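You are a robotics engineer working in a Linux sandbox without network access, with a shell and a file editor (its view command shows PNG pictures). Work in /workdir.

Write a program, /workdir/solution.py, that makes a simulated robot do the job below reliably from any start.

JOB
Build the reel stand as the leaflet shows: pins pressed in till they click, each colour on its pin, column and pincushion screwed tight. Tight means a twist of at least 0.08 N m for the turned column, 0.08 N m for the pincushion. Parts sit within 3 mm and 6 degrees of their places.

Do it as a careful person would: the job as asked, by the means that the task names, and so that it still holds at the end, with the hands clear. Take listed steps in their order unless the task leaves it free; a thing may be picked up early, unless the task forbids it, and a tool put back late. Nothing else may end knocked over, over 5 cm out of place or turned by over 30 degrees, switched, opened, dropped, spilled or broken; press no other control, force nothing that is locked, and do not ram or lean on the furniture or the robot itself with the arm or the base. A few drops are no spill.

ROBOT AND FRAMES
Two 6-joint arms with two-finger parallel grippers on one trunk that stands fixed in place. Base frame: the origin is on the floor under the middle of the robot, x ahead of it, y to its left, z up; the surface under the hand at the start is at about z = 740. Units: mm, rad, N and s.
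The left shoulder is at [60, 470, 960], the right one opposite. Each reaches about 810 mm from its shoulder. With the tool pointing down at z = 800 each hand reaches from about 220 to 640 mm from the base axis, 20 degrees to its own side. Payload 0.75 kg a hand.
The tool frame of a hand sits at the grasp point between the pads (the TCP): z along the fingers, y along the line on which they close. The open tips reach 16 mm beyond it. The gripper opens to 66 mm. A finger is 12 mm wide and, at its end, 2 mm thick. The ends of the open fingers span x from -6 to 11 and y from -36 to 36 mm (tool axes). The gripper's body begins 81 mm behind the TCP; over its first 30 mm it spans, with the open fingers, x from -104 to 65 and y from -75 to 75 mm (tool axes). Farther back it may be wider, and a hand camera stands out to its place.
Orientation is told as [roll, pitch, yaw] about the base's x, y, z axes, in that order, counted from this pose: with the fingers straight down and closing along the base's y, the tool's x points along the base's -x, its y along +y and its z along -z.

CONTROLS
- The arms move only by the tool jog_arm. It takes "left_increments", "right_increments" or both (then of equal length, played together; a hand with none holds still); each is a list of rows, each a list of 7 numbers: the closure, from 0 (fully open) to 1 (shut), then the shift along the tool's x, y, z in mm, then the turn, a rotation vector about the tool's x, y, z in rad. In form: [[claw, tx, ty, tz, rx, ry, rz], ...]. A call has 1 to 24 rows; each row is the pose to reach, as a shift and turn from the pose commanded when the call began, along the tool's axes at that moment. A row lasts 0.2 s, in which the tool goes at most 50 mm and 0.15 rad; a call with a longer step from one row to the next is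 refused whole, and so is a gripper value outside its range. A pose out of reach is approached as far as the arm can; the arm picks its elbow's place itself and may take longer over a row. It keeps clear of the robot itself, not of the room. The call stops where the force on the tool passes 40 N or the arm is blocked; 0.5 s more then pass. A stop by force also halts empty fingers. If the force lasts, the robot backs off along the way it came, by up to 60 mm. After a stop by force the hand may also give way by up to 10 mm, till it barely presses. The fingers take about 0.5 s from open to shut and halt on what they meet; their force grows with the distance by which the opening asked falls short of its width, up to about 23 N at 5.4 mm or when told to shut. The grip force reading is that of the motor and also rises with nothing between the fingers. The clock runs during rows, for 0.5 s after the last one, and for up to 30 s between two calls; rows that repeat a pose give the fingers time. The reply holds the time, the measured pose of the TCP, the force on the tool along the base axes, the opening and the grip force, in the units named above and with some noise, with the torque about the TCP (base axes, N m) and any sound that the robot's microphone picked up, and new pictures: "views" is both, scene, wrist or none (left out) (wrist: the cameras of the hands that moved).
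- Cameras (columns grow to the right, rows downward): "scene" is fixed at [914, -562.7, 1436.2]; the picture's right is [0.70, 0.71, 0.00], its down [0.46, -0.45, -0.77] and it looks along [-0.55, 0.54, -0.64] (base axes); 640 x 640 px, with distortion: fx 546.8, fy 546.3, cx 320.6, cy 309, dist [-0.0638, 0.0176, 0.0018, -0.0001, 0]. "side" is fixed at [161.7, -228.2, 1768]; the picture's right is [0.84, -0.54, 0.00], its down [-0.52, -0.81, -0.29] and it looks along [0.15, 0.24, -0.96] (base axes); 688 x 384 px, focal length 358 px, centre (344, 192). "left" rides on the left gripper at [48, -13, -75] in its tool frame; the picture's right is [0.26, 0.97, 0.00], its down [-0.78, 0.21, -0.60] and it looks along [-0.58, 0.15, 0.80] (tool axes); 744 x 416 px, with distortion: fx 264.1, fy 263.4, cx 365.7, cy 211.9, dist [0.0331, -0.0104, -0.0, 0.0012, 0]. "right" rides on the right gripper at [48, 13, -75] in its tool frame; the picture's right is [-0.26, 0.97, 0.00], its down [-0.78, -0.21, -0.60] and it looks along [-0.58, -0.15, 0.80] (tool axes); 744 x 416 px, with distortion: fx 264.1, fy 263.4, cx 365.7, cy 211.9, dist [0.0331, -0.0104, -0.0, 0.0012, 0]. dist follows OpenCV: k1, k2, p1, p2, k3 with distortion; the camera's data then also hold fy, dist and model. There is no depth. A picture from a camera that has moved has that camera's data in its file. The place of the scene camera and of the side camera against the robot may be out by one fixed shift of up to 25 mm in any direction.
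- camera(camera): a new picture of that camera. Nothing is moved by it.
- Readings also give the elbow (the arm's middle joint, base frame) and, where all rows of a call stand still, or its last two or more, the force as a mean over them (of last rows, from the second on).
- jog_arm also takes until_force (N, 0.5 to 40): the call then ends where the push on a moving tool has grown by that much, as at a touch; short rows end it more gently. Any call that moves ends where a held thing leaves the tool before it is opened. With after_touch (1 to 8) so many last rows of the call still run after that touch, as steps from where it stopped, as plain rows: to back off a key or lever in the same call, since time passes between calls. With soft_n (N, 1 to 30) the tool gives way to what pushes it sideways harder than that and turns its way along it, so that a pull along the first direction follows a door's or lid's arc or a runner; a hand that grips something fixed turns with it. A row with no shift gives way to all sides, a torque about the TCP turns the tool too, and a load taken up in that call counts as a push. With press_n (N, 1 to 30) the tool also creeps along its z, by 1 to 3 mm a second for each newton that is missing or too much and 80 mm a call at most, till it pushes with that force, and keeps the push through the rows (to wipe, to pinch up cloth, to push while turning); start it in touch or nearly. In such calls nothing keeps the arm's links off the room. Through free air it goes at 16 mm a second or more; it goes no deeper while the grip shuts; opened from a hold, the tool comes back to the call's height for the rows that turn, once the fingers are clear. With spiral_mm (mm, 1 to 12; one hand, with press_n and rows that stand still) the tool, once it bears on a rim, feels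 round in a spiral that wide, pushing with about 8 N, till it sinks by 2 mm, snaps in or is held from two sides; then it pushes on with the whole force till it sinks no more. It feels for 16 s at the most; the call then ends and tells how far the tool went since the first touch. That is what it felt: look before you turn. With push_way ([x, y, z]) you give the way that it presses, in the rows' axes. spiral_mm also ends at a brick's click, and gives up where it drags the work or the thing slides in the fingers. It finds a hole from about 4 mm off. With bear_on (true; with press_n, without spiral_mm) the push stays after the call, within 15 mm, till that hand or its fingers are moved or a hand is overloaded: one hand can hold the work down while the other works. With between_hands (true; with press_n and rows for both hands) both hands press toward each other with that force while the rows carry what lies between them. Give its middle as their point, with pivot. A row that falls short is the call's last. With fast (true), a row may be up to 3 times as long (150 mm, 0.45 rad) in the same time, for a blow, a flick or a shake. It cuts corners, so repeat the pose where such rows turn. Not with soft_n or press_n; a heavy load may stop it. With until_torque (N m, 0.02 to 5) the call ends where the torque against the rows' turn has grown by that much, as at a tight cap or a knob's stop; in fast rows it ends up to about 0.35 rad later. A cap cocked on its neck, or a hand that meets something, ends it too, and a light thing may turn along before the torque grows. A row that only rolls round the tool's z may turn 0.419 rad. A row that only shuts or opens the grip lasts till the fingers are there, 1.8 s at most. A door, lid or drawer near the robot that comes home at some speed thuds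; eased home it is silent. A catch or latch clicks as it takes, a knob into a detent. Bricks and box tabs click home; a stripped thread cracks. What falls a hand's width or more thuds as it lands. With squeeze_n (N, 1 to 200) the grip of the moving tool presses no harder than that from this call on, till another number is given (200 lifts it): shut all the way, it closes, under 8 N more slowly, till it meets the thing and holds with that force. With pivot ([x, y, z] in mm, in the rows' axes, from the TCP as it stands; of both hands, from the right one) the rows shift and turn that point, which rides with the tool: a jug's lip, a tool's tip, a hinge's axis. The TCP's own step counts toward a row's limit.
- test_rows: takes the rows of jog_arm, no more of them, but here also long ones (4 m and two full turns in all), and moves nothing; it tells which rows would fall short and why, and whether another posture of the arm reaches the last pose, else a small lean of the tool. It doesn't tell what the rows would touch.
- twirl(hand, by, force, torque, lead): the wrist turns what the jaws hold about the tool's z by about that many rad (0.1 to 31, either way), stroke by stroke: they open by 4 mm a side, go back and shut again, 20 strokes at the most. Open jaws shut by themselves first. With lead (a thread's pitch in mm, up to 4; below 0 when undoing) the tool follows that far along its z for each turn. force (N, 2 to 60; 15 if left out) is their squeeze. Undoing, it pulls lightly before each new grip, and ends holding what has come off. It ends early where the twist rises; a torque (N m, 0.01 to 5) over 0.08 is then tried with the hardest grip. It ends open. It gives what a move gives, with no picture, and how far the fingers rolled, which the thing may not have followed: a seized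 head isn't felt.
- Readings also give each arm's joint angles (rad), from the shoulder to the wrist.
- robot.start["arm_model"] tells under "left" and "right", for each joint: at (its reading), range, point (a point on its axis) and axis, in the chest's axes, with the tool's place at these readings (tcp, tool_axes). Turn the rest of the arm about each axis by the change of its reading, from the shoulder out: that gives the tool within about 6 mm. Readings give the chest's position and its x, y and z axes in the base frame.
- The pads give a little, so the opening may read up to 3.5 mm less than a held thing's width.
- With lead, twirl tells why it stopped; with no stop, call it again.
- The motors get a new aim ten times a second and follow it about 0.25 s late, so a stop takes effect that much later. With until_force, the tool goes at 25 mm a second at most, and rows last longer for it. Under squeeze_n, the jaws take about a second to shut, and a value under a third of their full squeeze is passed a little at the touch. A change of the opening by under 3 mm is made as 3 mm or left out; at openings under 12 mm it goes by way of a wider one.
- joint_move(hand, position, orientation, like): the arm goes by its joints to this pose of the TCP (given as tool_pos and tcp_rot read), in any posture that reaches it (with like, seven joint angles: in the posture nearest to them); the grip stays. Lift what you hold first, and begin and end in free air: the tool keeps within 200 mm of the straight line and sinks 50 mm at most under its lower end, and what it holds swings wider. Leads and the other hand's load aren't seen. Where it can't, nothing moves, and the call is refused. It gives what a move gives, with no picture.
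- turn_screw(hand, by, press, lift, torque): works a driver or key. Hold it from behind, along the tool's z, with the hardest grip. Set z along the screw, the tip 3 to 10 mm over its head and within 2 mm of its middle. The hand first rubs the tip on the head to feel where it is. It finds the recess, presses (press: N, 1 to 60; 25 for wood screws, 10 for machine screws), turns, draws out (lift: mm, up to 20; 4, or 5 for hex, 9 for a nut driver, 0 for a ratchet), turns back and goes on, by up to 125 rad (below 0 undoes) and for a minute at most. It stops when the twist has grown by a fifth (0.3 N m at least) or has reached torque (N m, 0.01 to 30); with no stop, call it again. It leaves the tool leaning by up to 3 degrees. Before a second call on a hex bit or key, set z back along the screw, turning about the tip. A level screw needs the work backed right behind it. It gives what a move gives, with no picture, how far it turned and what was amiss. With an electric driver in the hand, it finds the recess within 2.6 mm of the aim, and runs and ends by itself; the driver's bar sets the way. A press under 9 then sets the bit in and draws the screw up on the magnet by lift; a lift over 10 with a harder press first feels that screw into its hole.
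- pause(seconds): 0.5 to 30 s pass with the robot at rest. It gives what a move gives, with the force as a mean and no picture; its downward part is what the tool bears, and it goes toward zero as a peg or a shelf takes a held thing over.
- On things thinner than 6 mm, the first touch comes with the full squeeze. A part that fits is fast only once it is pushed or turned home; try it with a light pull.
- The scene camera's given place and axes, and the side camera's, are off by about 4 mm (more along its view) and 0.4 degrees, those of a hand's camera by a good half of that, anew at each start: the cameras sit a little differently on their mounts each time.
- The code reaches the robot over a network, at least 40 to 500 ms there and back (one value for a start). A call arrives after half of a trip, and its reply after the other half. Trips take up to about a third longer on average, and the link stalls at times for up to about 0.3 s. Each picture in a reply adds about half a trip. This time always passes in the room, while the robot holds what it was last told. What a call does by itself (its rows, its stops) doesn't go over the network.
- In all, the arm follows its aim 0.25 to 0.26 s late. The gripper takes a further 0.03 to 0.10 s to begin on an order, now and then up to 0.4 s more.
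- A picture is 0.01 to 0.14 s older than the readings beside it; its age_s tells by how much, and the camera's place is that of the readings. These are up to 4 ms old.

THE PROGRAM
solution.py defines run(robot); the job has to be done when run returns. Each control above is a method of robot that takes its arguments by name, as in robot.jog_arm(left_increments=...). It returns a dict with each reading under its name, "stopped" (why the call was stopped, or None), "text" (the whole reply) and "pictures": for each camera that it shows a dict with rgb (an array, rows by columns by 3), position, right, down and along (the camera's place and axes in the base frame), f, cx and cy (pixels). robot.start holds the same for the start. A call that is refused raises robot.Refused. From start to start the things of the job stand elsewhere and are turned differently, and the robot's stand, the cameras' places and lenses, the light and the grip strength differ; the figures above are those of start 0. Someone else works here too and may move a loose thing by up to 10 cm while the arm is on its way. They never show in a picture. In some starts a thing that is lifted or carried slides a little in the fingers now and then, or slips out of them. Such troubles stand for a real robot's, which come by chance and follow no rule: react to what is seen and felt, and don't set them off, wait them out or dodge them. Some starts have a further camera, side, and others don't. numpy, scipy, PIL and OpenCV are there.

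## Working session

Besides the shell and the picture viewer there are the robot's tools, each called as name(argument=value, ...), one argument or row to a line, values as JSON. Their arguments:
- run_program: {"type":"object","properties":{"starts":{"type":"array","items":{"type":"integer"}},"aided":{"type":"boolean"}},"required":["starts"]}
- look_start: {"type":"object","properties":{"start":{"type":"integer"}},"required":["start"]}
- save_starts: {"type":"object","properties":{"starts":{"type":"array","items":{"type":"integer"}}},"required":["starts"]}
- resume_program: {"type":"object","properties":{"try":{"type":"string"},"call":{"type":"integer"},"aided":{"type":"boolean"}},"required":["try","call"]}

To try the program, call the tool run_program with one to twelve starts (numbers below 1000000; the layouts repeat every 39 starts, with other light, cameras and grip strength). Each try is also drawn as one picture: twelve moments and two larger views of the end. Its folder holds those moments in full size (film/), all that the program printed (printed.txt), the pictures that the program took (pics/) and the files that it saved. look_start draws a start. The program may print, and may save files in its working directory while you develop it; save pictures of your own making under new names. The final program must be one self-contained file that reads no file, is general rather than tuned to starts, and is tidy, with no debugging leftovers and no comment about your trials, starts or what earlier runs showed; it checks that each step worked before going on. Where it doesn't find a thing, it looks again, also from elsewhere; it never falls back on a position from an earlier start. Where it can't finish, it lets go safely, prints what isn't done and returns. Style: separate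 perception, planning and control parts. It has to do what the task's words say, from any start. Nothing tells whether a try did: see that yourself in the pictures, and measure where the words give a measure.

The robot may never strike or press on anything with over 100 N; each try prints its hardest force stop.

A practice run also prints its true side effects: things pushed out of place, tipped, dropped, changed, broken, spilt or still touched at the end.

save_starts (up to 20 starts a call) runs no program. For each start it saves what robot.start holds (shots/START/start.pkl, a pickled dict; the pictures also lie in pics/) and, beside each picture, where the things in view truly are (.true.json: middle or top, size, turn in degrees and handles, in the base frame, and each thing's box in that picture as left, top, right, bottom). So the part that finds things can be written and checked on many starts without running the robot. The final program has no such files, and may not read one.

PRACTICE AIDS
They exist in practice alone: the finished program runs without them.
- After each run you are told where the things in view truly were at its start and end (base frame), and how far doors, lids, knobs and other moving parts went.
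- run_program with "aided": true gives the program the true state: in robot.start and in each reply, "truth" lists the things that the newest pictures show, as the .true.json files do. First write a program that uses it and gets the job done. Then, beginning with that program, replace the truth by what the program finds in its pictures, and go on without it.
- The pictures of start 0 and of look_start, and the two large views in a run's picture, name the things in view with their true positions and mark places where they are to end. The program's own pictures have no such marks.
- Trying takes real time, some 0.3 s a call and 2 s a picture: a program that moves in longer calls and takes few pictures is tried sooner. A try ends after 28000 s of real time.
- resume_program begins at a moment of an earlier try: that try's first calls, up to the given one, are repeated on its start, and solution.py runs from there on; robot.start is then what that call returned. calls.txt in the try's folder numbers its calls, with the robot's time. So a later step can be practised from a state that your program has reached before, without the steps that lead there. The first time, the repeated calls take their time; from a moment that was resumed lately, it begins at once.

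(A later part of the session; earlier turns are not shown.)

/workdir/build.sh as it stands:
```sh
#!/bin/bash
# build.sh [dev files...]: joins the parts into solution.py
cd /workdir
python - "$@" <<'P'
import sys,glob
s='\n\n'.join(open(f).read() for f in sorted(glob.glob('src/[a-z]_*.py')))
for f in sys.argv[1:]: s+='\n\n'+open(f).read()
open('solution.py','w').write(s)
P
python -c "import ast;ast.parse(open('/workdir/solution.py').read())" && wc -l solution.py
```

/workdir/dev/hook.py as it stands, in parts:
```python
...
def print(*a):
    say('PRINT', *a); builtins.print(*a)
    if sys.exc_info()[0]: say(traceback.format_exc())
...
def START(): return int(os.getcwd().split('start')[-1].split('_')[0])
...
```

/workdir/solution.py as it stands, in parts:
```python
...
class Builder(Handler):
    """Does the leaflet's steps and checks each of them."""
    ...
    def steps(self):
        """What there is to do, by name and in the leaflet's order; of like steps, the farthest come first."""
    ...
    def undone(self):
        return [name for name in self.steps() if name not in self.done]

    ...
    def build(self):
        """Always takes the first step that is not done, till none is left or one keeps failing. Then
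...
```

```bash
cd /workdir && cat > dev/x6.py <<'E'
TIME_CAP = 1300
def experiment(robot):
    b = Builder(robot); names = list(b.steps())
    k = names.index('upper tier')
    b.done |= set(names[k:] if START() // 39 % 2 == 0 else [n for n in names[2:k] if n != 'column'])
    b.build(); print('UNDONE', b.undone())
E
cat > dev/names.py <<'E'
import ast,builtins,sys,symtable
src=open('/workdir/solution.py').read(); t=ast.parse(src)
top=symtable.symtable(src,'s','exec'); g={s.get_name() for s in top.get_symbols() if s.is_assigned() or s.is_imported() or s.is_namespace()}
used=set()
def walk(tb):
    for s in tb.get_symbols():
        if s.is_referenced() and (s.is_global() or tb is top):
            used.add(s.get_name())
            if s.get_name() not in g and not hasattr(builtins,s.get_name()): print('undefined',s.get_name(),tb.get_name())
    for c in tb.get_children(): walk(c)
walk(top); print('unused',sorted(g-used))
defs={n.name for c in t.body if isinstance(c,ast.ClassDef) for n in c.body if isinstance(n,ast.FunctionDef)}
attrs={n.attr for n in ast.walk(t) if isinstance(n,ast.Attribute) and isinstance(n.ctx,ast.Load)}
stored={n.attr for n in ast.walk(t) if isinstance(n,ast.Attribute) and isinstance(n.ctx,ast.Store)}
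print('unused methods/attrs',sorted((defs|stored)-attrs))
own={n.attr for n in ast.walk(t) if isinstance(n,ast.Attribute) and isinstance(n.value,ast.Name) and n.value.id in('self','arm','part','scene','place','goal','pin','hold','hop','picture')}
print('unknown attrs',sorted(own-defs-stored))
print('long lines',[i+1 for i,l in enumerate(src.split('\n')) if len(l)>120])
E
./build.sh; python dev/names.py; ./build.sh dev/hook.py dev/x6.py; python -c "
import os; os.chdir('/tmp'); exec(open('/workdir/solution.py').read()); b=Builder(None); print(b.undone())"
```

```text
2207 solution.py
unused ['angle_between', 'run', 'wrap']
unused methods/attrs []
unknown attrs ['BASE_PLAY', 'CELL', 'LASTING', 'LOCAL', 'TIER_PLAY', 'arc', 'arm', 'seen_at']
long lines [902, 907, 1255, 2163]
2370 solution.py
['finding the stand', 'finding the parts', 'pin for the blue reel', 'pin for the green reel', 'pin for the yellow reel', 'pin for the red reel', 'column', 'blue reel', 'green reel', 'yellow reel', 'red reel', 'check of the large reels', 'upper tier', 'turn of the bare tier', 'orange reel', 'purple reel', 'pink reel', 'thimble', 'turn of the loaded tier', 'pincushion', 'check of the whole']
```

run_program(
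  starts=[80,82,99,86,168,103,134,77,46,143,120,137],
  aided=true,
)

```text
start 80: the program crashed; ended at 0 s after 1 calls; force stops 0; side effects: none; picture: runs/018_start80/film.png
truly, at the start (base frame, mm): large reel middle [307.0, 113.0, 767.0], turned 16.0 degrees; large reel middle [362.0, -1.0, 767.0], turned -102.0 degrees; large reel middle [461.0, 173.0, 767.0], turned 162.0 degrees; large reel middle [440.0, 77.0, 767.0], turned -153.0 degrees; small reel middle [622.0, -382.0, 756.0], turned -63.0 degrees; small reel middle [487.0, -558.0, 760.0], turned 30.0 degrees; small reel middle [314.0, -183.0, 760.0], turned 169.0 degrees; upper tier middle [386.0, -559.0, 765.0], turned -14.0 degrees; silver thimble middle [309.0, -248.0, 757.0], turned 88.0 degrees; reel pin middle [543.0, 125.0, 774.0], turned -90.0 degrees; reel pin middle [543.0, 70.0, 774.0], turned -90.0 degrees; reel pin middle [543.0, 15.0, 774.0], turned -90.0 degrees; reel pin middle [543.0, -40.0, 774.0], turned -90.0 degrees; turned column middle [548.0, -330.0, 807.0], turned -90.0 degrees; pincushion middle [364.0, -120.0, 766.0], turned 54.0 degrees; stand parts board middle [448.0, -190.0, 749.0], turned -90.0 degrees
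truly, at the end (base frame, mm): large reel middle [307.0, 113.0, 767.0], turned 16.0 degrees; large reel middle [362.0, -1.0, 767.0], turned -102.0 degrees; large reel middle [461.0, 173.0, 767.0], turned 162.0 degrees; large reel middle [440.0, 77.0, 767.0], turned -153.0 degrees; small reel middle [622.0, -382.0, 756.0], turned -63.0 degrees; small reel middle [487.0, -558.0, 760.0], turned 30.0 degrees; small reel middle [314.0, -183.0, 760.0], turned 169.0 degrees; upper tier middle [386.0, -559.0, 765.0], turned -14.0 degrees; silver thimble middle [309.0, -248.0, 757.0], turned 88.0 degrees; reel pin middle [543.0, 125.0, 774.0], turned -90.0 degrees; reel pin middle [543.0, 70.0, 774.0], turned -90.0 degrees; reel pin middle [543.0, 15.0, 774.0], turned -90.0 degrees; reel pin middle [543.0, -40.0, 774.0], turned -90.0 degrees; turned column middle [548.0, -330.0, 807.0], turned -90.0 degrees; pincushion middle [364.0, -120.0, 766.0], turned 54.0 degrees; stand parts board middle [448.0, -190.0, 749.0], turned -90.0 degrees
^^^^^^^^^^^^^^^^^^^^^^^^^^^^^^^^^^^^^^^^
  File "solution.py", line 1491, in call
    self._read(getattr(self.robot, control)(**arguments))
               ~~~~~~~~~~~~~~~~~~~~~~~~~~~~^^^^^^^^^^^^^
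  File "solution.py", line 2236, in call
    if s.last['time'] > globals().get('TIME_CAP', 3000) or os.path.exists('/workdir/STOP'): raise KeyboardInterrupt('cap')
       ~~~~~~^^^^^^^^
KeyError: 'time'

Traceback (most recent call last):
  File "solution.py", line 2362, in run
    say('END cpu', time.process_time(), 't', PROXY.last['time'])
                                             ~~~~~~~~~~^^^^^^^^
KeyError: 'time'

start 82: the program crashed; ended at 1 s after 1 calls; force stops 0; side effects: none; picture: runs/018_start82/film.png
truly, at the start (base frame, mm): large reel middle [404.0, 144.0, 767.0], turned -42.0 degrees; large reel middle [323.0, 125.0, 764.0], turned 46.0 degrees; large reel middle [349.0, -140.0, 767.0], turned 164.0 degrees; large reel middle [380.0, 205.0, 767.0], turned -59.0 degrees; small reel middle [483.0, -307.0, 760.0], turned 1.0 degrees; small reel middle [348.0, -317.0, 760.0], turned 159.0 degrees; small reel middle [458.0, -250.0, 760.0], turned 167.0 degrees; upper tier middle [371.0, -432.0, 765.0], turned 88.0 degrees; silver thimble middle [513.0, -241.0, 757.0], turned 142.0 degrees; reel pin middle [593.0, 225.0, 774.0], turned -90.0 degrees; reel pin middle [593.0, 170.0, 774.0], turned -90.0 degrees; reel pin middle [593.0, 115.0, 774.0], turned -90.0 degrees; reel pin middle [593.0, 60.0, 774.0], turned -90.0 degrees; turned column middle [598.0, -230.0, 807.0], turned -90.0 degrees; pincushion middle [409.0, -54.0, 766.0], turned -147.0 degrees; stand parts board middle [498.0, -90.0, 749.0], turned -90.0 degrees
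truly, at the end (base frame, mm): large reel middle [404.0, 144.0, 767.0], turned -42.0 degrees; large reel middle [323.0, 125.0, 764.0], turned 46.0 degrees; large reel middle [349.0, -140.0, 767.0], turned 164.0 degrees; large reel middle [380.0, 205.0, 767.0], turned -59.0 degrees; small reel middle [483.0, -307.0, 760.0], turned 1.0 degrees; small reel middle [348.0, -317.0, 760.0], turned 159.0 degrees; small reel middle [458.0, -250.0, 760.0], turned 167.0 degrees; upper tier middle [371.0, -432.0, 765.0], turned 88.0 degrees; silver thimble middle [513.0, -241.0, 757.0], turned 142.0 degrees; reel pin middle [593.0, 225.0, 774.0], turned -90.0 degrees; reel pin middle [593.0, 170.0, 774.0], turned -90.0 degrees; reel pin middle [593.0, 115.0, 774.0], turned -90.0 degrees; reel pin middle [593.0, 60.0, 774.0], turned -90.0 degrees; turned column middle [598.0, -230.0, 807.0], turned -90.0 degrees; pincushion middle [409.0, -54.0, 766.0], turned -147.0 degrees; stand parts board middle [498.0, -90.0, 749.0], turned -90.0 degrees
^^^^^^^^^^^^^^^^^^^^^^^^^^^^^^^^^^^^^^^^
  File "solution.py", line 1491, in call
    self._read(getattr(self.robot, control)(**arguments))
               ~~~~~~~~~~~~~~~~~~~~~~~~~~~~^^^^^^^^^^^^^
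  File "solution.py", line 2236, in call
    if s.last['time'] > globals().get('TIME_CAP', 3000) or os.path.exists('/workdir/STOP'): raise KeyboardInterrupt('cap')
       ~~~~~~^^^^^^^^
KeyError: 'time'

Traceback (most recent call last):
  File "solution.py", line 2362, in run
    say('END cpu', time.process_time(), 't', PROXY.last['time'])
                                             ~~~~~~~~~~^^^^^^^^
KeyError: 'time'

start 99: the program crashed; ended at 0 s after 1 calls; force stops 0; side effects: none; picture: runs/018_start99/film.png
truly, at the start (base frame, mm): large reel middle [447.0, 9.0, 767.0], turned 92.0 degrees; large reel middle [220.0, 101.0, 764.0], turned 105.0 degrees; large reel middle [352.0, 7.0, 767.0], turned 96.0 degrees; large reel middle [280.0, 29.0, 767.0], turned 154.0 degrees; small reel middle [350.0, -530.0, 760.0], turned -70.0 degrees; small reel middle [303.0, -446.0, 760.0], turned -74.0 degrees; small reel middle [358.0, -338.0, 760.0], turned -52.0 degrees; upper tier middle [485.0, -420.0, 765.0], turned -104.0 degrees; silver thimble middle [295.0, -343.0, 757.0], turned 2.0 degrees; reel pin middle [493.0, 125.0, 774.0], turned -90.0 degrees; reel pin middle [493.0, 70.0, 774.0], turned -90.0 degrees; reel pin middle [493.0, 15.0, 774.0], turned -90.0 degrees; reel pin middle [493.0, -40.0, 774.0], turned -90.0 degrees; turned column middle [498.0, -330.0, 807.0], turned -90.0 degrees; pincushion middle [317.0, -97.0, 766.0], turned 136.0 degrees; stand parts board middle [398.0, -190.0, 749.0], turned -90.0 degrees
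truly, at the end (base frame, mm): large reel middle [447.0, 9.0, 767.0], turned 92.0 degrees; large reel middle [220.0, 101.0, 764.0], turned 105.0 degrees; large reel middle [352.0, 7.0, 767.0], turned 96.0 degrees; large reel middle [280.0, 29.0, 767.0], turned 154.0 degrees; small reel middle [350.0, -530.0, 760.0], turned -70.0 degrees; small reel middle [303.0, -446.0, 760.0], turned -74.0 degrees; small reel middle [358.0, -338.0, 760.0], turned -52.0 degrees; upper tier middle [485.0, -420.0, 765.0], turned -104.0 degrees; silver thimble middle [295.0, -343.0, 757.0], turned 2.0 degrees; reel pin middle [493.0, 125.0, 774.0], turned -90.0 degrees; reel pin middle [493.0, 70.0, 774.0], turned -90.0 degrees; reel pin middle [493.0, 15.0, 774.0], turned -90.0 degrees; reel pin middle [493.0, -40.0, 774.0], turned -90.0 degrees; turned column middle [498.0, -330.0, 807.0], turned -90.0 degrees; pincushion middle [317.0, -97.0, 766.0], turned 136.0 degrees; stand parts board middle [398.0, -190.0, 749.0], turned -90.0 degrees
^^^^^^^^^^^^^^^^^^^^^^^^^^^^^^^^^^^^^^^^
  File "solution.py", line 1491, in call
    self._read(getattr(self.robot, control)(**arguments))
               ~~~~~~~~~~~~~~~~~~~~~~~~~~~~^^^^^^^^^^^^^
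  File "solution.py", line 2236, in call
    if s.last['time'] > globals().get('TIME_CAP', 3000) or os.path.exists('/workdir/STOP'): raise KeyboardInterrupt('cap')
       ~~~~~~^^^^^^^^
KeyError: 'time'

Traceback (most recent call last):
  File "solution.py", line 2362, in run
    say('END cpu', time.process_time(), 't', PROXY.last['time'])
                                             ~~~~~~~~~~^^^^^^^^
KeyError: 'time'

start 86: the program crashed; ended at 0 s after 1 calls; force stops 0; side effects: none; picture: runs/018_start86/film.png
truly, at the start (base frame, mm): large reel middle [387.0, 357.0, 767.0], turned -14.0 degrees; large reel middle [294.0, 277.0, 767.0], turned 149.0 degrees; large reel middle [291.0, 4.0, 767.0], turned -113.0 degrees; large reel middle [494.0, 350.0, 767.0], turned 146.0 degrees; small reel middle [297.0, -263.0, 760.0], turned 143.0 degrees; small reel middle [333.0, -210.0, 760.0], turned 119.0 degrees; small reel middle [268.0, -192.0, 751.0], turned -74.0 degrees; upper tier middle [582.0, -314.0, 765.0], turned 117.0 degrees; silver thimble middle [499.0, -171.0, 757.0], turned 20.0 degrees; reel pin middle [543.0, 325.0, 774.0], turned -90.0 degrees; reel pin middle [543.0, 270.0, 774.0], turned -90.0 degrees; reel pin middle [543.0, 215.0, 774.0], turned -90.0 degrees; reel pin middle [543.0, 160.0, 774.0], turned -90.0 degrees; turned column middle [548.0, -130.0, 807.0], turned -90.0 degrees; pincushion middle [372.0, 161.0, 766.0], turned -84.0 degrees; stand parts board middle [448.0, 10.0, 749.0], turned -90.0 degrees
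truly, at the end (base frame, mm): large reel middle [387.0, 357.0, 767.0], turned -14.0 degrees; large reel middle [294.0, 277.0, 767.0], turned 149.0 degrees; large reel middle [291.0, 4.0, 767.0], turned -113.0 degrees; large reel middle [494.0, 350.0, 767.0], turned 146.0 degrees; small reel middle [297.0, -263.0, 760.0], turned 143.0 degrees; small reel middle [333.0, -210.0, 760.0], turned 119.0 degrees; small reel middle [268.0, -192.0, 751.0], turned -74.0 degrees; upper tier middle [582.0, -314.0, 765.0], turned 117.0 degrees; silver thimble middle [499.0, -171.0, 757.0], turned 20.0 degrees; reel pin middle [543.0, 325.0, 774.0], turned -90.0 degrees; reel pin middle [543.0, 270.0, 774.0], turned -90.0 degrees; reel pin middle [543.0, 215.0, 774.0], turned -90.0 degrees; reel pin middle [543.0, 160.0, 774.0], turned -90.0 degrees; turned column middle [548.0, -130.0, 807.0], turned -90.0 degrees; pincushion middle [372.0, 161.0, 766.0], turned -84.0 degrees; stand parts board middle [448.0, 10.0, 749.0], turned -90.0 degrees
^^^^^^^^^^^^^^^^^^^^^^^^^^^^^^^^^^^^^^^^
  File "solution.py", line 1491, in call
    self._read(getattr(self.robot, control)(**arguments))
               ~~~~~~~~~~~~~~~~~~~~~~~~~~~~^^^^^^^^^^^^^
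  File "solution.py", line 2236, in call
    if s.last['time'] > globals().get('TIME_CAP', 3000) or os.path.exists('/workdir/STOP'): raise KeyboardInterrupt('cap')
       ~~~~~~^^^^^^^^
KeyError: 'time'

Traceback (most recent call last):
  File "solution.py", line 2362, in run
    say('END cpu', time.process_time(), 't', PROXY.last['time'])
                                             ~~~~~~~~~~^^^^^^^^
KeyError: 'time'

start 168: the program crashed; ended at 0 s after 1 calls; force stops 0; side effects: none; picture: runs/018_start168/film.png
truly, at the start (base frame, mm): large reel middle [436.0, 181.0, 767.0], turned -174.0 degrees; large reel middle [388.0, 322.0, 767.0], turned 78.0 degrees; large reel middle [286.0, 353.0, 764.0], turned 64.0 degrees; large reel middle [272.0, 247.0, 767.0], turned 90.0 degrees; small reel middle [399.0, -350.0, 760.0], turned -165.0 degrees; small reel middle [387.0, -286.0, 760.0], turned -78.0 degrees; small reel middle [282.0, 63.0, 760.0], turned 109.0 degrees; upper tier middle [544.0, -348.0, 765.0], turned -78.0 degrees; silver thimble middle [269.0, 117.0, 757.0], turned -88.0 degrees; reel pin middle [493.0, 275.0, 774.0], turned -90.0 degrees; reel pin middle [493.0, 220.0, 774.0], turned -90.0 degrees; reel pin middle [493.0, 165.0, 774.0], turned -90.0 degrees; reel pin middle [493.0, 110.0, 774.0], turned -90.0 degrees; turned column middle [498.0, -180.0, 807.0], turned -90.0 degrees; pincushion middle [335.0, 128.0, 766.0], turned -175.0 degrees; stand parts board middle [398.0, -40.0, 749.0], turned -90.0 degrees
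truly, at the end (base frame, mm): large reel middle [436.0, 181.0, 767.0], turned -174.0 degrees; large reel middle [388.0, 322.0, 767.0], turned 78.0 degrees; large reel middle [286.0, 353.0, 764.0], turned 64.0 degrees; large reel middle [272.0, 247.0, 767.0], turned 90.0 degrees; small reel middle [399.0, -350.0, 760.0], turned -165.0 degrees; small reel middle [387.0, -286.0, 760.0], turned -78.0 degrees; small reel middle [282.0, 63.0, 760.0], turned 109.0 degrees; upper tier middle [544.0, -348.0, 765.0], turned -78.0 degrees; silver thimble middle [269.0, 117.0, 757.0], turned -88.0 degrees; reel pin middle [493.0, 275.0, 774.0], turned -90.0 degrees; reel pin middle [493.0, 220.0, 774.0], turned -90.0 degrees; reel pin middle [493.0, 165.0, 774.0], turned -90.0 degrees; reel pin middle [493.0, 110.0, 774.0], turned -90.0 degrees; turned column middle [498.0, -180.0, 807.0], turned -90.0 degrees; pincushion middle [335.0, 128.0, 766.0], turned -175.0 degrees; stand parts board middle [398.0, -40.0, 749.0], turned -90.0 degrees
^^^^^^^^^^^^^^^^^^^^^^^^^^^^^^^^^^^^^^^^
  File "solution.py", line 1491, in call
    self._read(getattr(self.robot, control)(**arguments))
               ~~~~~~~~~~~~~~~~~~~~~~~~~~~~^^^^^^^^^^^^^
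  File "solution.py", line 2236, in call
    if s.last['time'] > globals().get('TIME_CAP', 3000) or os.path.exists('/workdir/STOP'): raise KeyboardInterrupt('cap')
       ~~~~~~^^^^^^^^
KeyError: 'time'

Traceback (most recent call last):
  File "solution.py", line 2362, in run
    say('END cpu', time.process_time(), 't', PROXY.last['time'])
                                             ~~~~~~~~~~^^^^^^^^
KeyError: 'time'

start 103: the program crashed; ended at 0 s after 1 calls; force stops 0; side effects: none; picture: runs/018_start103/film.png
truly, at the start (base frame, mm): large reel middle [354.0, 283.0, 767.0], turned 155.0 degrees; large reel middle [463.0, 279.0, 767.0], turned -151.0 degrees; large reel middle [479.0, 114.0, 767.0], turned -95.0 degrees; large reel middle [540.0, 256.0, 767.0], turned 123.0 degrees; small reel middle [368.0, -374.0, 760.0], turned -136.0 degrees; small reel middle [361.0, -290.0, 760.0], turned 163.0 degrees; small reel middle [525.0, -229.0, 760.0], turned -85.0 degrees; upper tier middle [525.0, -361.0, 765.0], turned 123.0 degrees; silver thimble middle [377.0, -74.0, 757.0], turned -41.0 degrees; reel pin middle [593.0, 225.0, 774.0], turned -90.0 degrees; reel pin middle [593.0, 170.0, 774.0], turned -90.0 degrees; reel pin middle [593.0, 115.0, 774.0], turned -90.0 degrees; reel pin middle [593.0, 60.0, 774.0], turned -90.0 degrees; turned column middle [598.0, -230.0, 807.0], turned -90.0 degrees; pincushion middle [407.0, 71.0, 766.0], turned 71.0 degrees; stand parts board middle [498.0, -90.0, 749.0], turned -90.0 degrees
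truly, at the end (base frame, mm): large reel middle [354.0, 283.0, 767.0], turned 155.0 degrees; large reel middle [463.0, 279.0, 767.0], turned -151.0 degrees; large reel middle [479.0, 114.0, 767.0], turned -95.0 degrees; large reel middle [540.0, 256.0, 767.0], turned 123.0 degrees; small reel middle [368.0, -374.0, 760.0], turned -136.0 degrees; small reel middle [361.0, -290.0, 760.0], turned 163.0 degrees; small reel middle [525.0, -229.0, 760.0], turned -85.0 degrees; upper tier middle [525.0, -361.0, 765.0], turned 123.0 degrees; silver thimble middle [377.0, -74.0, 757.0], turned -41.0 degrees; reel pin middle [593.0, 225.0, 774.0], turned -90.0 degrees; reel pin middle [593.0, 170.0, 774.0], turned -90.0 degrees; reel pin middle [593.0, 115.0, 774.0], turned -90.0 degrees; reel pin middle [593.0, 60.0, 774.0], turned -90.0 degrees; turned column middle [598.0, -230.0, 807.0], turned -90.0 degrees; pincushion middle [407.0, 71.0, 766.0], turned 71.0 degrees; stand parts board middle [498.0, -90.0, 749.0], turned -90.0 degrees
^^^^^^^^^^^^^^^^^^^^^^^^^^^^^^^^^^^^^^^^
  File "solution.py", line 1491, in call
    self._read(getattr(self.robot, control)(**arguments))
               ~~~~~~~~~~~~~~~~~~~~~~~~~~~~^^^^^^^^^^^^^
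  File "solution.py", line 2236, in call
    if s.last['time'] > globals().get('TIME_CAP', 3000) or os.path.exists('/workdir/STOP'): raise KeyboardInterrupt('cap')
       ~~~~~~^^^^^^^^
KeyError: 'time'

Traceback (most recent call last):
  File "solution.py", line 2362, in run
    say('END cpu', time.process_time(), 't', PROXY.last['time'])
                                             ~~~~~~~~~~^^^^^^^^
KeyError: 'time'

start 134: the program crashed; ended at 0 s after 1 calls; force stops 0; side effects: none; picture: runs/018_start134/film.png
truly, at the start (base frame, mm): large reel middle [332.0, 143.0, 767.0], turned 95.0 degrees; large reel middle [431.0, 123.0, 767.0], turned 97.0 degrees; large reel middle [493.0, -70.0, 767.0], turned -114.0 degrees; large reel middle [278.0, 34.0, 765.0], turned -130.0 degrees; small reel middle [467.0, -564.0, 760.0], turned -118.0 degrees; small reel middle [563.0, -517.0, 760.0], turned 74.0 degrees; small reel middle [306.0, -152.0, 760.0], turned 169.0 degrees; upper tier middle [447.0, -454.0, 765.0], turned 116.0 degrees; silver thimble middle [623.0, -348.0, 749.0], turned -90.0 degrees; reel pin middle [543.0, 125.0, 774.0], turned -90.0 degrees; reel pin middle [543.0, 70.0, 774.0], turned -90.0 degrees; reel pin middle [543.0, 15.0, 774.0], turned -90.0 degrees; reel pin middle [543.0, -40.0, 774.0], turned -90.0 degrees; turned column middle [548.0, -330.0, 807.0], turned -90.0 degrees; pincushion middle [342.0, -214.0, 766.0], turned 126.0 degrees; stand parts board middle [448.0, -190.0, 749.0], turned -90.0 degrees
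truly, at the end (base frame, mm): large reel middle [332.0, 143.0, 767.0], turned 95.0 degrees; large reel middle [431.0, 123.0, 767.0], turned 97.0 degrees; large reel middle [493.0, -70.0, 767.0], turned -114.0 degrees; large reel middle [278.0, 34.0, 765.0], turned -130.0 degrees; small reel middle [467.0, -564.0, 760.0], turned -118.0 degrees; small reel middle [563.0, -517.0, 760.0], turned 74.0 degrees; small reel middle [306.0, -152.0, 760.0], turned 169.0 degrees; upper tier middle [447.0, -454.0, 765.0], turned 116.0 degrees; silver thimble middle [623.0, -348.0, 749.0], turned -90.0 degrees; reel pin middle [543.0, 125.0, 774.0], turned -90.0 degrees; reel pin middle [543.0, 70.0, 774.0], turned -90.0 degrees; reel pin middle [543.0, 15.0, 774.0], turned -90.0 degrees; reel pin middle [543.0, -40.0, 774.0], turned -90.0 degrees; turned column middle [548.0, -330.0, 807.0], turned -90.0 degrees; pincushion middle [342.0, -214.0, 766.0], turned 126.0 degrees; stand parts board middle [448.0, -190.0, 749.0], turned -90.0 degrees
^^^^^^^^^^^^^^^^^^^^^^^^^^^^^^^^^^^^^^^^
  File "solution.py", line 1491, in call
    self._read(getattr(self.robot, control)(**arguments))
               ~~~~~~~~~~~~~~~~~~~~~~~~~~~~^^^^^^^^^^^^^
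  File "solution.py", line 2236, in call
    if s.last['time'] > globals().get('TIME_CAP', 3000) or os.path.exists('/workdir/STOP'): raise KeyboardInterrupt('cap')
       ~~~~~~^^^^^^^^
KeyError: 'time'

Traceback (most recent call last):
  File "solution.py", line 2362, in run
    say('END cpu', time.process_time(), 't', PROXY.last['time'])
                                             ~~~~~~~~~~^^^^^^^^
KeyError: 'time'

start 77: the program crashed; ended at 0 s after 1 calls; force stops 0; side effects: none; picture: runs/018_start77/film.png
truly, at the start (base frame, mm): large reel middle [438.0, 259.0, 767.0], turned 117.0 degrees; large reel middle [394.0, -151.0, 767.0], turned -78.0 degrees; large reel middle [497.0, 136.0, 767.0], turned 48.0 degrees; large reel middle [280.0, 219.0, 765.0], turned 93.0 degrees; small reel middle [515.0, -373.0, 760.0], turned -31.0 degrees; small reel middle [267.0, -354.0, 751.0], turned -81.0 degrees; small reel middle [334.0, -132.0, 760.0], turned -162.0 degrees; upper tier middle [462.0, -250.0, 765.0], turned -10.0 degrees; silver thimble middle [270.0, -98.0, 748.0], turned 88.0 degrees; reel pin middle [543.0, 275.0, 774.0], turned -90.0 degrees; reel pin middle [543.0, 220.0, 774.0], turned -90.0 degrees; reel pin middle [543.0, 165.0, 774.0], turned -90.0 degrees; reel pin middle [543.0, 110.0, 774.0], turned -90.0 degrees; turned column middle [548.0, -180.0, 807.0], turned -90.0 degrees; pincushion middle [371.0, 30.0, 766.0], turned 47.0 degrees; stand parts board middle [448.0, -40.0, 749.0], turned -90.0 degrees
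truly, at the end (base frame, mm): large reel middle [438.0, 259.0, 767.0], turned 117.0 degrees; large reel middle [394.0, -151.0, 767.0], turned -78.0 degrees; large reel middle [497.0, 136.0, 767.0], turned 48.0 degrees; large reel middle [280.0, 219.0, 765.0], turned 93.0 degrees; small reel middle [515.0, -373.0, 760.0], turned -31.0 degrees; small reel middle [267.0, -354.0, 751.0], turned -81.0 degrees; small reel middle [334.0, -132.0, 760.0], turned -162.0 degrees; upper tier middle [462.0, -250.0, 765.0], turned -10.0 degrees; silver thimble middle [270.0, -98.0, 748.0], turned 88.0 degrees; reel pin middle [543.0, 275.0, 774.0], turned -90.0 degrees; reel pin middle [543.0, 220.0, 774.0], turned -90.0 degrees; reel pin middle [543.0, 165.0, 774.0], turned -90.0 degrees; reel pin middle [543.0, 110.0, 774.0], turned -90.0 degrees; turned column middle [548.0, -180.0, 807.0], turned -90.0 degrees; pincushion middle [371.0, 30.0, 766.0], turned 47.0 degrees; stand parts board middle [448.0, -40.0, 749.0], turned -90.0 degrees
^^^^^^^^^^^^^^^^^^^^^^^^^^^^^^^^^^^^^^^^
  File "solution.py", line 1491, in call
    self._read(getattr(self.robot, control)(**arguments))
               ~~~~~~~~~~~~~~~~~~~~~~~~~~~~^^^^^^^^^^^^^
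  File "solution.py", line 2236, in call
    if s.last['time'] > globals().get('TIME_CAP', 3000) or os.path.exists('/workdir/STOP'): raise KeyboardInterrupt('cap')
       ~~~~~~^^^^^^^^
KeyError: 'time'

Traceback (most recent call last):
  File "solution.py", line 2362, in run
    say('END cpu', time.process_time(), 't', PROXY.last['time'])
                                             ~~~~~~~~~~^^^^^^^^
KeyError: 'time'

start 46: the program crashed; ended at 0 s after 1 calls; force stops 0; side effects: none; picture: runs/018_start46/film.png
truly, at the start (base frame, mm): large reel middle [307.0, 165.0, 767.0], turned 58.0 degrees; large reel middle [506.0, 298.0, 765.0], turned 45.0 degrees; large reel middle [294.0, -31.0, 767.0], turned 6.0 degrees; large reel middle [308.0, 253.0, 767.0], turned -102.0 degrees; small reel middle [402.0, -330.0, 760.0], turned 77.0 degrees; small reel middle [599.0, -392.0, 760.0], turned 47.0 degrees; small reel middle [268.0, -187.0, 751.0], turned -98.0 degrees; upper tier middle [403.0, -480.0, 764.0], turned 28.0 degrees; silver thimble middle [377.0, 124.0, 757.0], turned 128.0 degrees; reel pin middle [543.0, 225.0, 774.0], turned -90.0 degrees; reel pin middle [543.0, 170.0, 774.0], turned -90.0 degrees; reel pin middle [543.0, 115.0, 774.0], turned -90.0 degrees; reel pin middle [543.0, 60.0, 774.0], turned -90.0 degrees; turned column middle [548.0, -230.0, 807.0], turned -90.0 degrees; pincushion middle [423.0, 49.0, 766.0], turned -108.0 degrees; stand parts board middle [448.0, -90.0, 749.0], turned -90.0 degrees
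truly, at the end (base frame, mm): large reel middle [307.0, 165.0, 767.0], turned 58.0 degrees; large reel middle [506.0, 298.0, 765.0], turned 45.0 degrees; large reel middle [294.0, -31.0, 767.0], turned 6.0 degrees; large reel middle [308.0, 253.0, 767.0], turned -102.0 degrees; small reel middle [402.0, -330.0, 760.0], turned 77.0 degrees; small reel middle [599.0, -392.0, 760.0], turned 47.0 degrees; small reel middle [268.0, -187.0, 751.0], turned -98.0 degrees; upper tier middle [403.0, -480.0, 764.0], turned 28.0 degrees; silver thimble middle [377.0, 124.0, 757.0], turned 128.0 degrees; reel pin middle [543.0, 225.0, 774.0], turned -90.0 degrees; reel pin middle [543.0, 170.0, 774.0], turned -90.0 degrees; reel pin middle [543.0, 115.0, 774.0], turned -90.0 degrees; reel pin middle [543.0, 60.0, 774.0], turned -90.0 degrees; turned column middle [548.0, -230.0, 807.0], turned -90.0 degrees; pincushion middle [423.0, 49.0, 766.0], turned -108.0 degrees; stand parts board middle [448.0, -90.0, 749.0], turned -90.0 degrees
^^^^^^^^^^^^^^^^^^^^^^^^^^^^^^^^^^^^^^^^
  File "solution.py", line 1491, in call
    self._read(getattr(self.robot, control)(**arguments))
               ~~~~~~~~~~~~~~~~~~~~~~~~~~~~^^^^^^^^^^^^^
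  File "solution.py", line 2236, in call
    if s.last['time'] > globals().get('TIME_CAP', 3000) or os.path.exists('/workdir/STOP'): raise KeyboardInterrupt('cap')
       ~~~~~~^^^^^^^^
KeyError: 'time'

Traceback (most recent call last):
  File "solution.py", line 2362, in run
    say('END cpu', time.process_time(), 't', PROXY.last['time'])
                                             ~~~~~~~~~~^^^^^^^^
KeyError: 'time'

start 143: the program crashed; ended at 0 s after 1 calls; force stops 0; side effects: none; picture: runs/018_start143/film.png
truly, at the start (base frame, mm): large reel middle [388.0, 237.0, 767.0], turned -90.0 degrees; large reel middle [374.0, 5.0, 767.0], turned -22.0 degrees; large reel middle [342.0, 137.0, 767.0], turned 38.0 degrees; large reel middle [455.0, 279.0, 767.0], turned -33.0 degrees; small reel middle [466.0, -490.0, 751.0], turned -173.0 degrees; small reel middle [485.0, -313.0, 760.0], turned -117.0 degrees; small reel middle [427.0, -143.0, 760.0], turned 93.0 degrees; upper tier middle [396.0, -349.0, 765.0], turned -169.0 degrees; silver thimble middle [348.0, -149.0, 757.0], turned -172.0 degrees; reel pin middle [593.0, 225.0, 774.0], turned -90.0 degrees; reel pin middle [593.0, 170.0, 774.0], turned -90.0 degrees; reel pin middle [593.0, 115.0, 774.0], turned -90.0 degrees; reel pin middle [593.0, 60.0, 774.0], turned -90.0 degrees; turned column middle [598.0, -230.0, 807.0], turned -90.0 degrees; pincushion middle [420.0, -83.0, 766.0], turned -111.0 degrees; stand parts board middle [498.0, -90.0, 749.0], turned -90.0 degrees
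truly, at the end (base frame, mm): large reel middle [388.0, 237.0, 767.0], turned -90.0 degrees; large reel middle [374.0, 5.0, 767.0], turned -22.0 degrees; large reel middle [342.0, 137.0, 767.0], turned 38.0 degrees; large reel middle [455.0, 279.0, 767.0], turned -33.0 degrees; small reel middle [466.0, -490.0, 751.0], turned -173.0 degrees; small reel middle [485.0, -313.0, 760.0], turned -117.0 degrees; small reel middle [427.0, -143.0, 760.0], turned 93.0 degrees; upper tier middle [396.0, -349.0, 765.0], turned -169.0 degrees; silver thimble middle [348.0, -149.0, 757.0], turned -172.0 degrees; reel pin middle [593.0, 225.0, 774.0], turned -90.0 degrees; reel pin middle [593.0, 170.0, 774.0], turned -90.0 degrees; reel pin middle [593.0, 115.0, 774.0], turned -90.0 degrees; reel pin middle [593.0, 60.0, 774.0], turned -90.0 degrees; turned column middle [598.0, -230.0, 807.0], turned -90.0 degrees; pincushion middle [420.0, -83.0, 766.0], turned -111.0 degrees; stand parts board middle [498.0, -90.0, 749.0], turned -90.0 degrees
^^^^^^^^^^^^^^^^^^^^^^^^^^^^^^^^^^^^^^^^
  File "solution.py", line 1491, in call
    self._read(getattr(self.robot, control)(**arguments))
               ~~~~~~~~~~~~~~~~~~~~~~~~~~~~^^^^^^^^^^^^^
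  File "solution.py", line 2236, in call
    if s.last['time'] > globals().get('TIME_CAP', 3000) or os.path.exists('/workdir/STOP'): raise KeyboardInterrupt('cap')
       ~~~~~~^^^^^^^^
KeyError: 'time'

Traceback (most recent call last):
  File "solution.py", line 2362, in run
    say('END cpu', time.process_time(), 't', PROXY.last['time'])
                                             ~~~~~~~~~~^^^^^^^^
KeyError: 'time'

start 120: the program crashed; ended at 1 s after 1 calls; force stops 0; side effects: none; picture: runs/018_start120/film.png
truly, at the start (base frame, mm): large reel middle [401.0, 274.0, 767.0], turned -43.0 degrees; large reel middle [375.0, 179.0, 767.0], turned -95.0 degrees; large reel middle [490.0, 64.0, 767.0], turned 2.0 degrees; large reel middle [290.0, 265.0, 767.0], turned -63.0 degrees; small reel middle [435.0, -296.0, 760.0], turned -36.0 degrees; small reel middle [273.0, -403.0, 756.0], turned 88.0 degrees; small reel middle [265.0, -154.0, 751.0], turned -98.0 degrees; upper tier middle [362.0, -413.0, 765.0], turned 8.0 degrees; silver thimble middle [315.0, 20.0, 757.0], turned -19.0 degrees; reel pin middle [543.0, 225.0, 774.0], turned -90.0 degrees; reel pin middle [543.0, 170.0, 774.0], turned -90.0 degrees; reel pin middle [543.0, 115.0, 774.0], turned -90.0 degrees; reel pin middle [543.0, 60.0, 774.0], turned -90.0 degrees; turned column middle [548.0, -230.0, 807.0], turned -90.0 degrees; pincushion middle [376.0, -63.0, 766.0], turned 177.0 degrees; stand parts board middle [448.0, -90.0, 749.0], turned -90.0 degrees
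truly, at the end (base frame, mm): large reel middle [401.0, 274.0, 767.0], turned -43.0 degrees; large reel middle [375.0, 179.0, 767.0], turned -95.0 degrees; large reel middle [490.0, 64.0, 767.0], turned 2.0 degrees; large reel middle [290.0, 265.0, 767.0], turned -63.0 degrees; small reel middle [435.0, -296.0, 760.0], turned -36.0 degrees; small reel middle [273.0, -403.0, 756.0], turned 88.0 degrees; small reel middle [265.0, -154.0, 751.0], turned -98.0 degrees; upper tier middle [362.0, -413.0, 765.0], turned 8.0 degrees; silver thimble middle [315.0, 20.0, 757.0], turned -19.0 degrees; reel pin middle [543.0, 225.0, 774.0], turned -90.0 degrees; reel pin middle [543.0, 170.0, 774.0], turned -90.0 degrees; reel pin middle [543.0, 115.0, 774.0], turned -90.0 degrees; reel pin middle [543.0, 60.0, 774.0], turned -90.0 degrees; turned column middle [548.0, -230.0, 807.0], turned -90.0 degrees; pincushion middle [376.0, -63.0, 766.0], turned 177.0 degrees; stand parts board middle [448.0, -90.0, 749.0], turned -90.0 degrees
^^^^^^^^^^^^^^^^^^^^^^^^^^^^^^^^^^^^^^^^
  File "solution.py", line 1491, in call
    self._read(getattr(self.robot, control)(**arguments))
               ~~~~~~~~~~~~~~~~~~~~~~~~~~~~^^^^^^^^^^^^^
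  File "solution.py", line 2236, in call
    if s.last['time'] > globals().get('TIME_CAP', 3000) or os.path.exists('/workdir/STOP'): raise KeyboardInterrupt('cap')
       ~~~~~~^^^^^^^^
KeyError: 'time'

Traceback (most recent call last):
  File "solution.py", line 2362, in run
    say('END cpu', time.process_time(), 't', PROXY.last['time'])
                                             ~~~~~~~~~~^^^^^^^^
KeyError: 'time'

start 137: the program crashed; ended at 0 s after 1 calls; force stops 0; side effects: none; picture: runs/018_start137/film.png
truly, at the start (base frame, mm): large reel middle [278.0, 105.0, 767.0], turned 43.0 degrees; large reel middle [373.0, 128.0, 767.0], turned -141.0 degrees; large reel middle [276.0, -151.0, 767.0], turned 121.0 degrees; large reel middle [326.0, 197.0, 767.0], turned 70.0 degrees; small reel middle [423.0, -374.0, 760.0], turned -28.0 degrees; small reel middle [350.0, -439.0, 760.0], turned -11.0 degrees; small reel middle [281.0, -228.0, 760.0], turned -128.0 degrees; upper tier middle [488.0, -495.0, 765.0], turned 9.0 degrees; silver thimble middle [451.0, 1.0, 757.0], turned -43.0 degrees; reel pin middle [493.0, 175.0, 774.0], turned -90.0 degrees; reel pin middle [493.0, 120.0, 774.0], turned -90.0 degrees; reel pin middle [493.0, 65.0, 774.0], turned -90.0 degrees; reel pin middle [493.0, 10.0, 774.0], turned -90.0 degrees; turned column middle [498.0, -280.0, 807.0], turned -90.0 degrees; pincushion middle [319.0, -63.0, 766.0], turned 88.0 degrees; stand parts board middle [398.0, -140.0, 749.0], turned -90.0 degrees
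truly, at the end (base frame, mm): large reel middle [278.0, 105.0, 767.0], turned 43.0 degrees; large reel middle [373.0, 128.0, 767.0], turned -141.0 degrees; large reel middle [276.0, -151.0, 767.0], turned 121.0 degrees; large reel middle [326.0, 197.0, 767.0], turned 70.0 degrees; small reel middle [423.0, -374.0, 760.0], turned -28.0 degrees; small reel middle [350.0, -439.0, 760.0], turned -11.0 degrees; small reel middle [281.0, -228.0, 760.0], turned -128.0 degrees; upper tier middle [488.0, -495.0, 765.0], turned 9.0 degrees; silver thimble middle [451.0, 1.0, 757.0], turned -43.0 degrees; reel pin middle [493.0, 175.0, 774.0], turned -90.0 degrees; reel pin middle [493.0, 120.0, 774.0], turned -90.0 degrees; reel pin middle [493.0, 65.0, 774.0], turned -90.0 degrees; reel pin middle [493.0, 10.0, 774.0], turned -90.0 degrees; turned column middle [498.0, -280.0, 807.0], turned -90.0 degrees; pincushion middle [319.0, -63.0, 766.0], turned 88.0 degrees; stand parts board middle [398.0, -140.0, 749.0], turned -90.0 degrees
^^^^^^^^^^^^^^^^^^^^^^^^^^^^^^^^^^^^^^^^
  File "solution.py", line 1491, in call
    self._read(getattr(self.robot, control)(**arguments))
               ~~~~~~~~~~~~~~~~~~~~~~~~~~~~^^^^^^^^^^^^^
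  File "solution.py", line 2236, in call
    if s.last['time'] > globals().get('TIME_CAP', 3000) or os.path.exists('/workdir/STOP'): raise KeyboardInterrupt('cap')
       ~~~~~~^^^^^^^^
KeyError: 'time'

Traceback (most recent call last):
  File "solution.py", line 2362, in run
    say('END cpu', time.process_time(), 't', PROXY.last['time'])
                                             ~~~~~~~~~~^^^^^^^^
KeyError: 'time'
```

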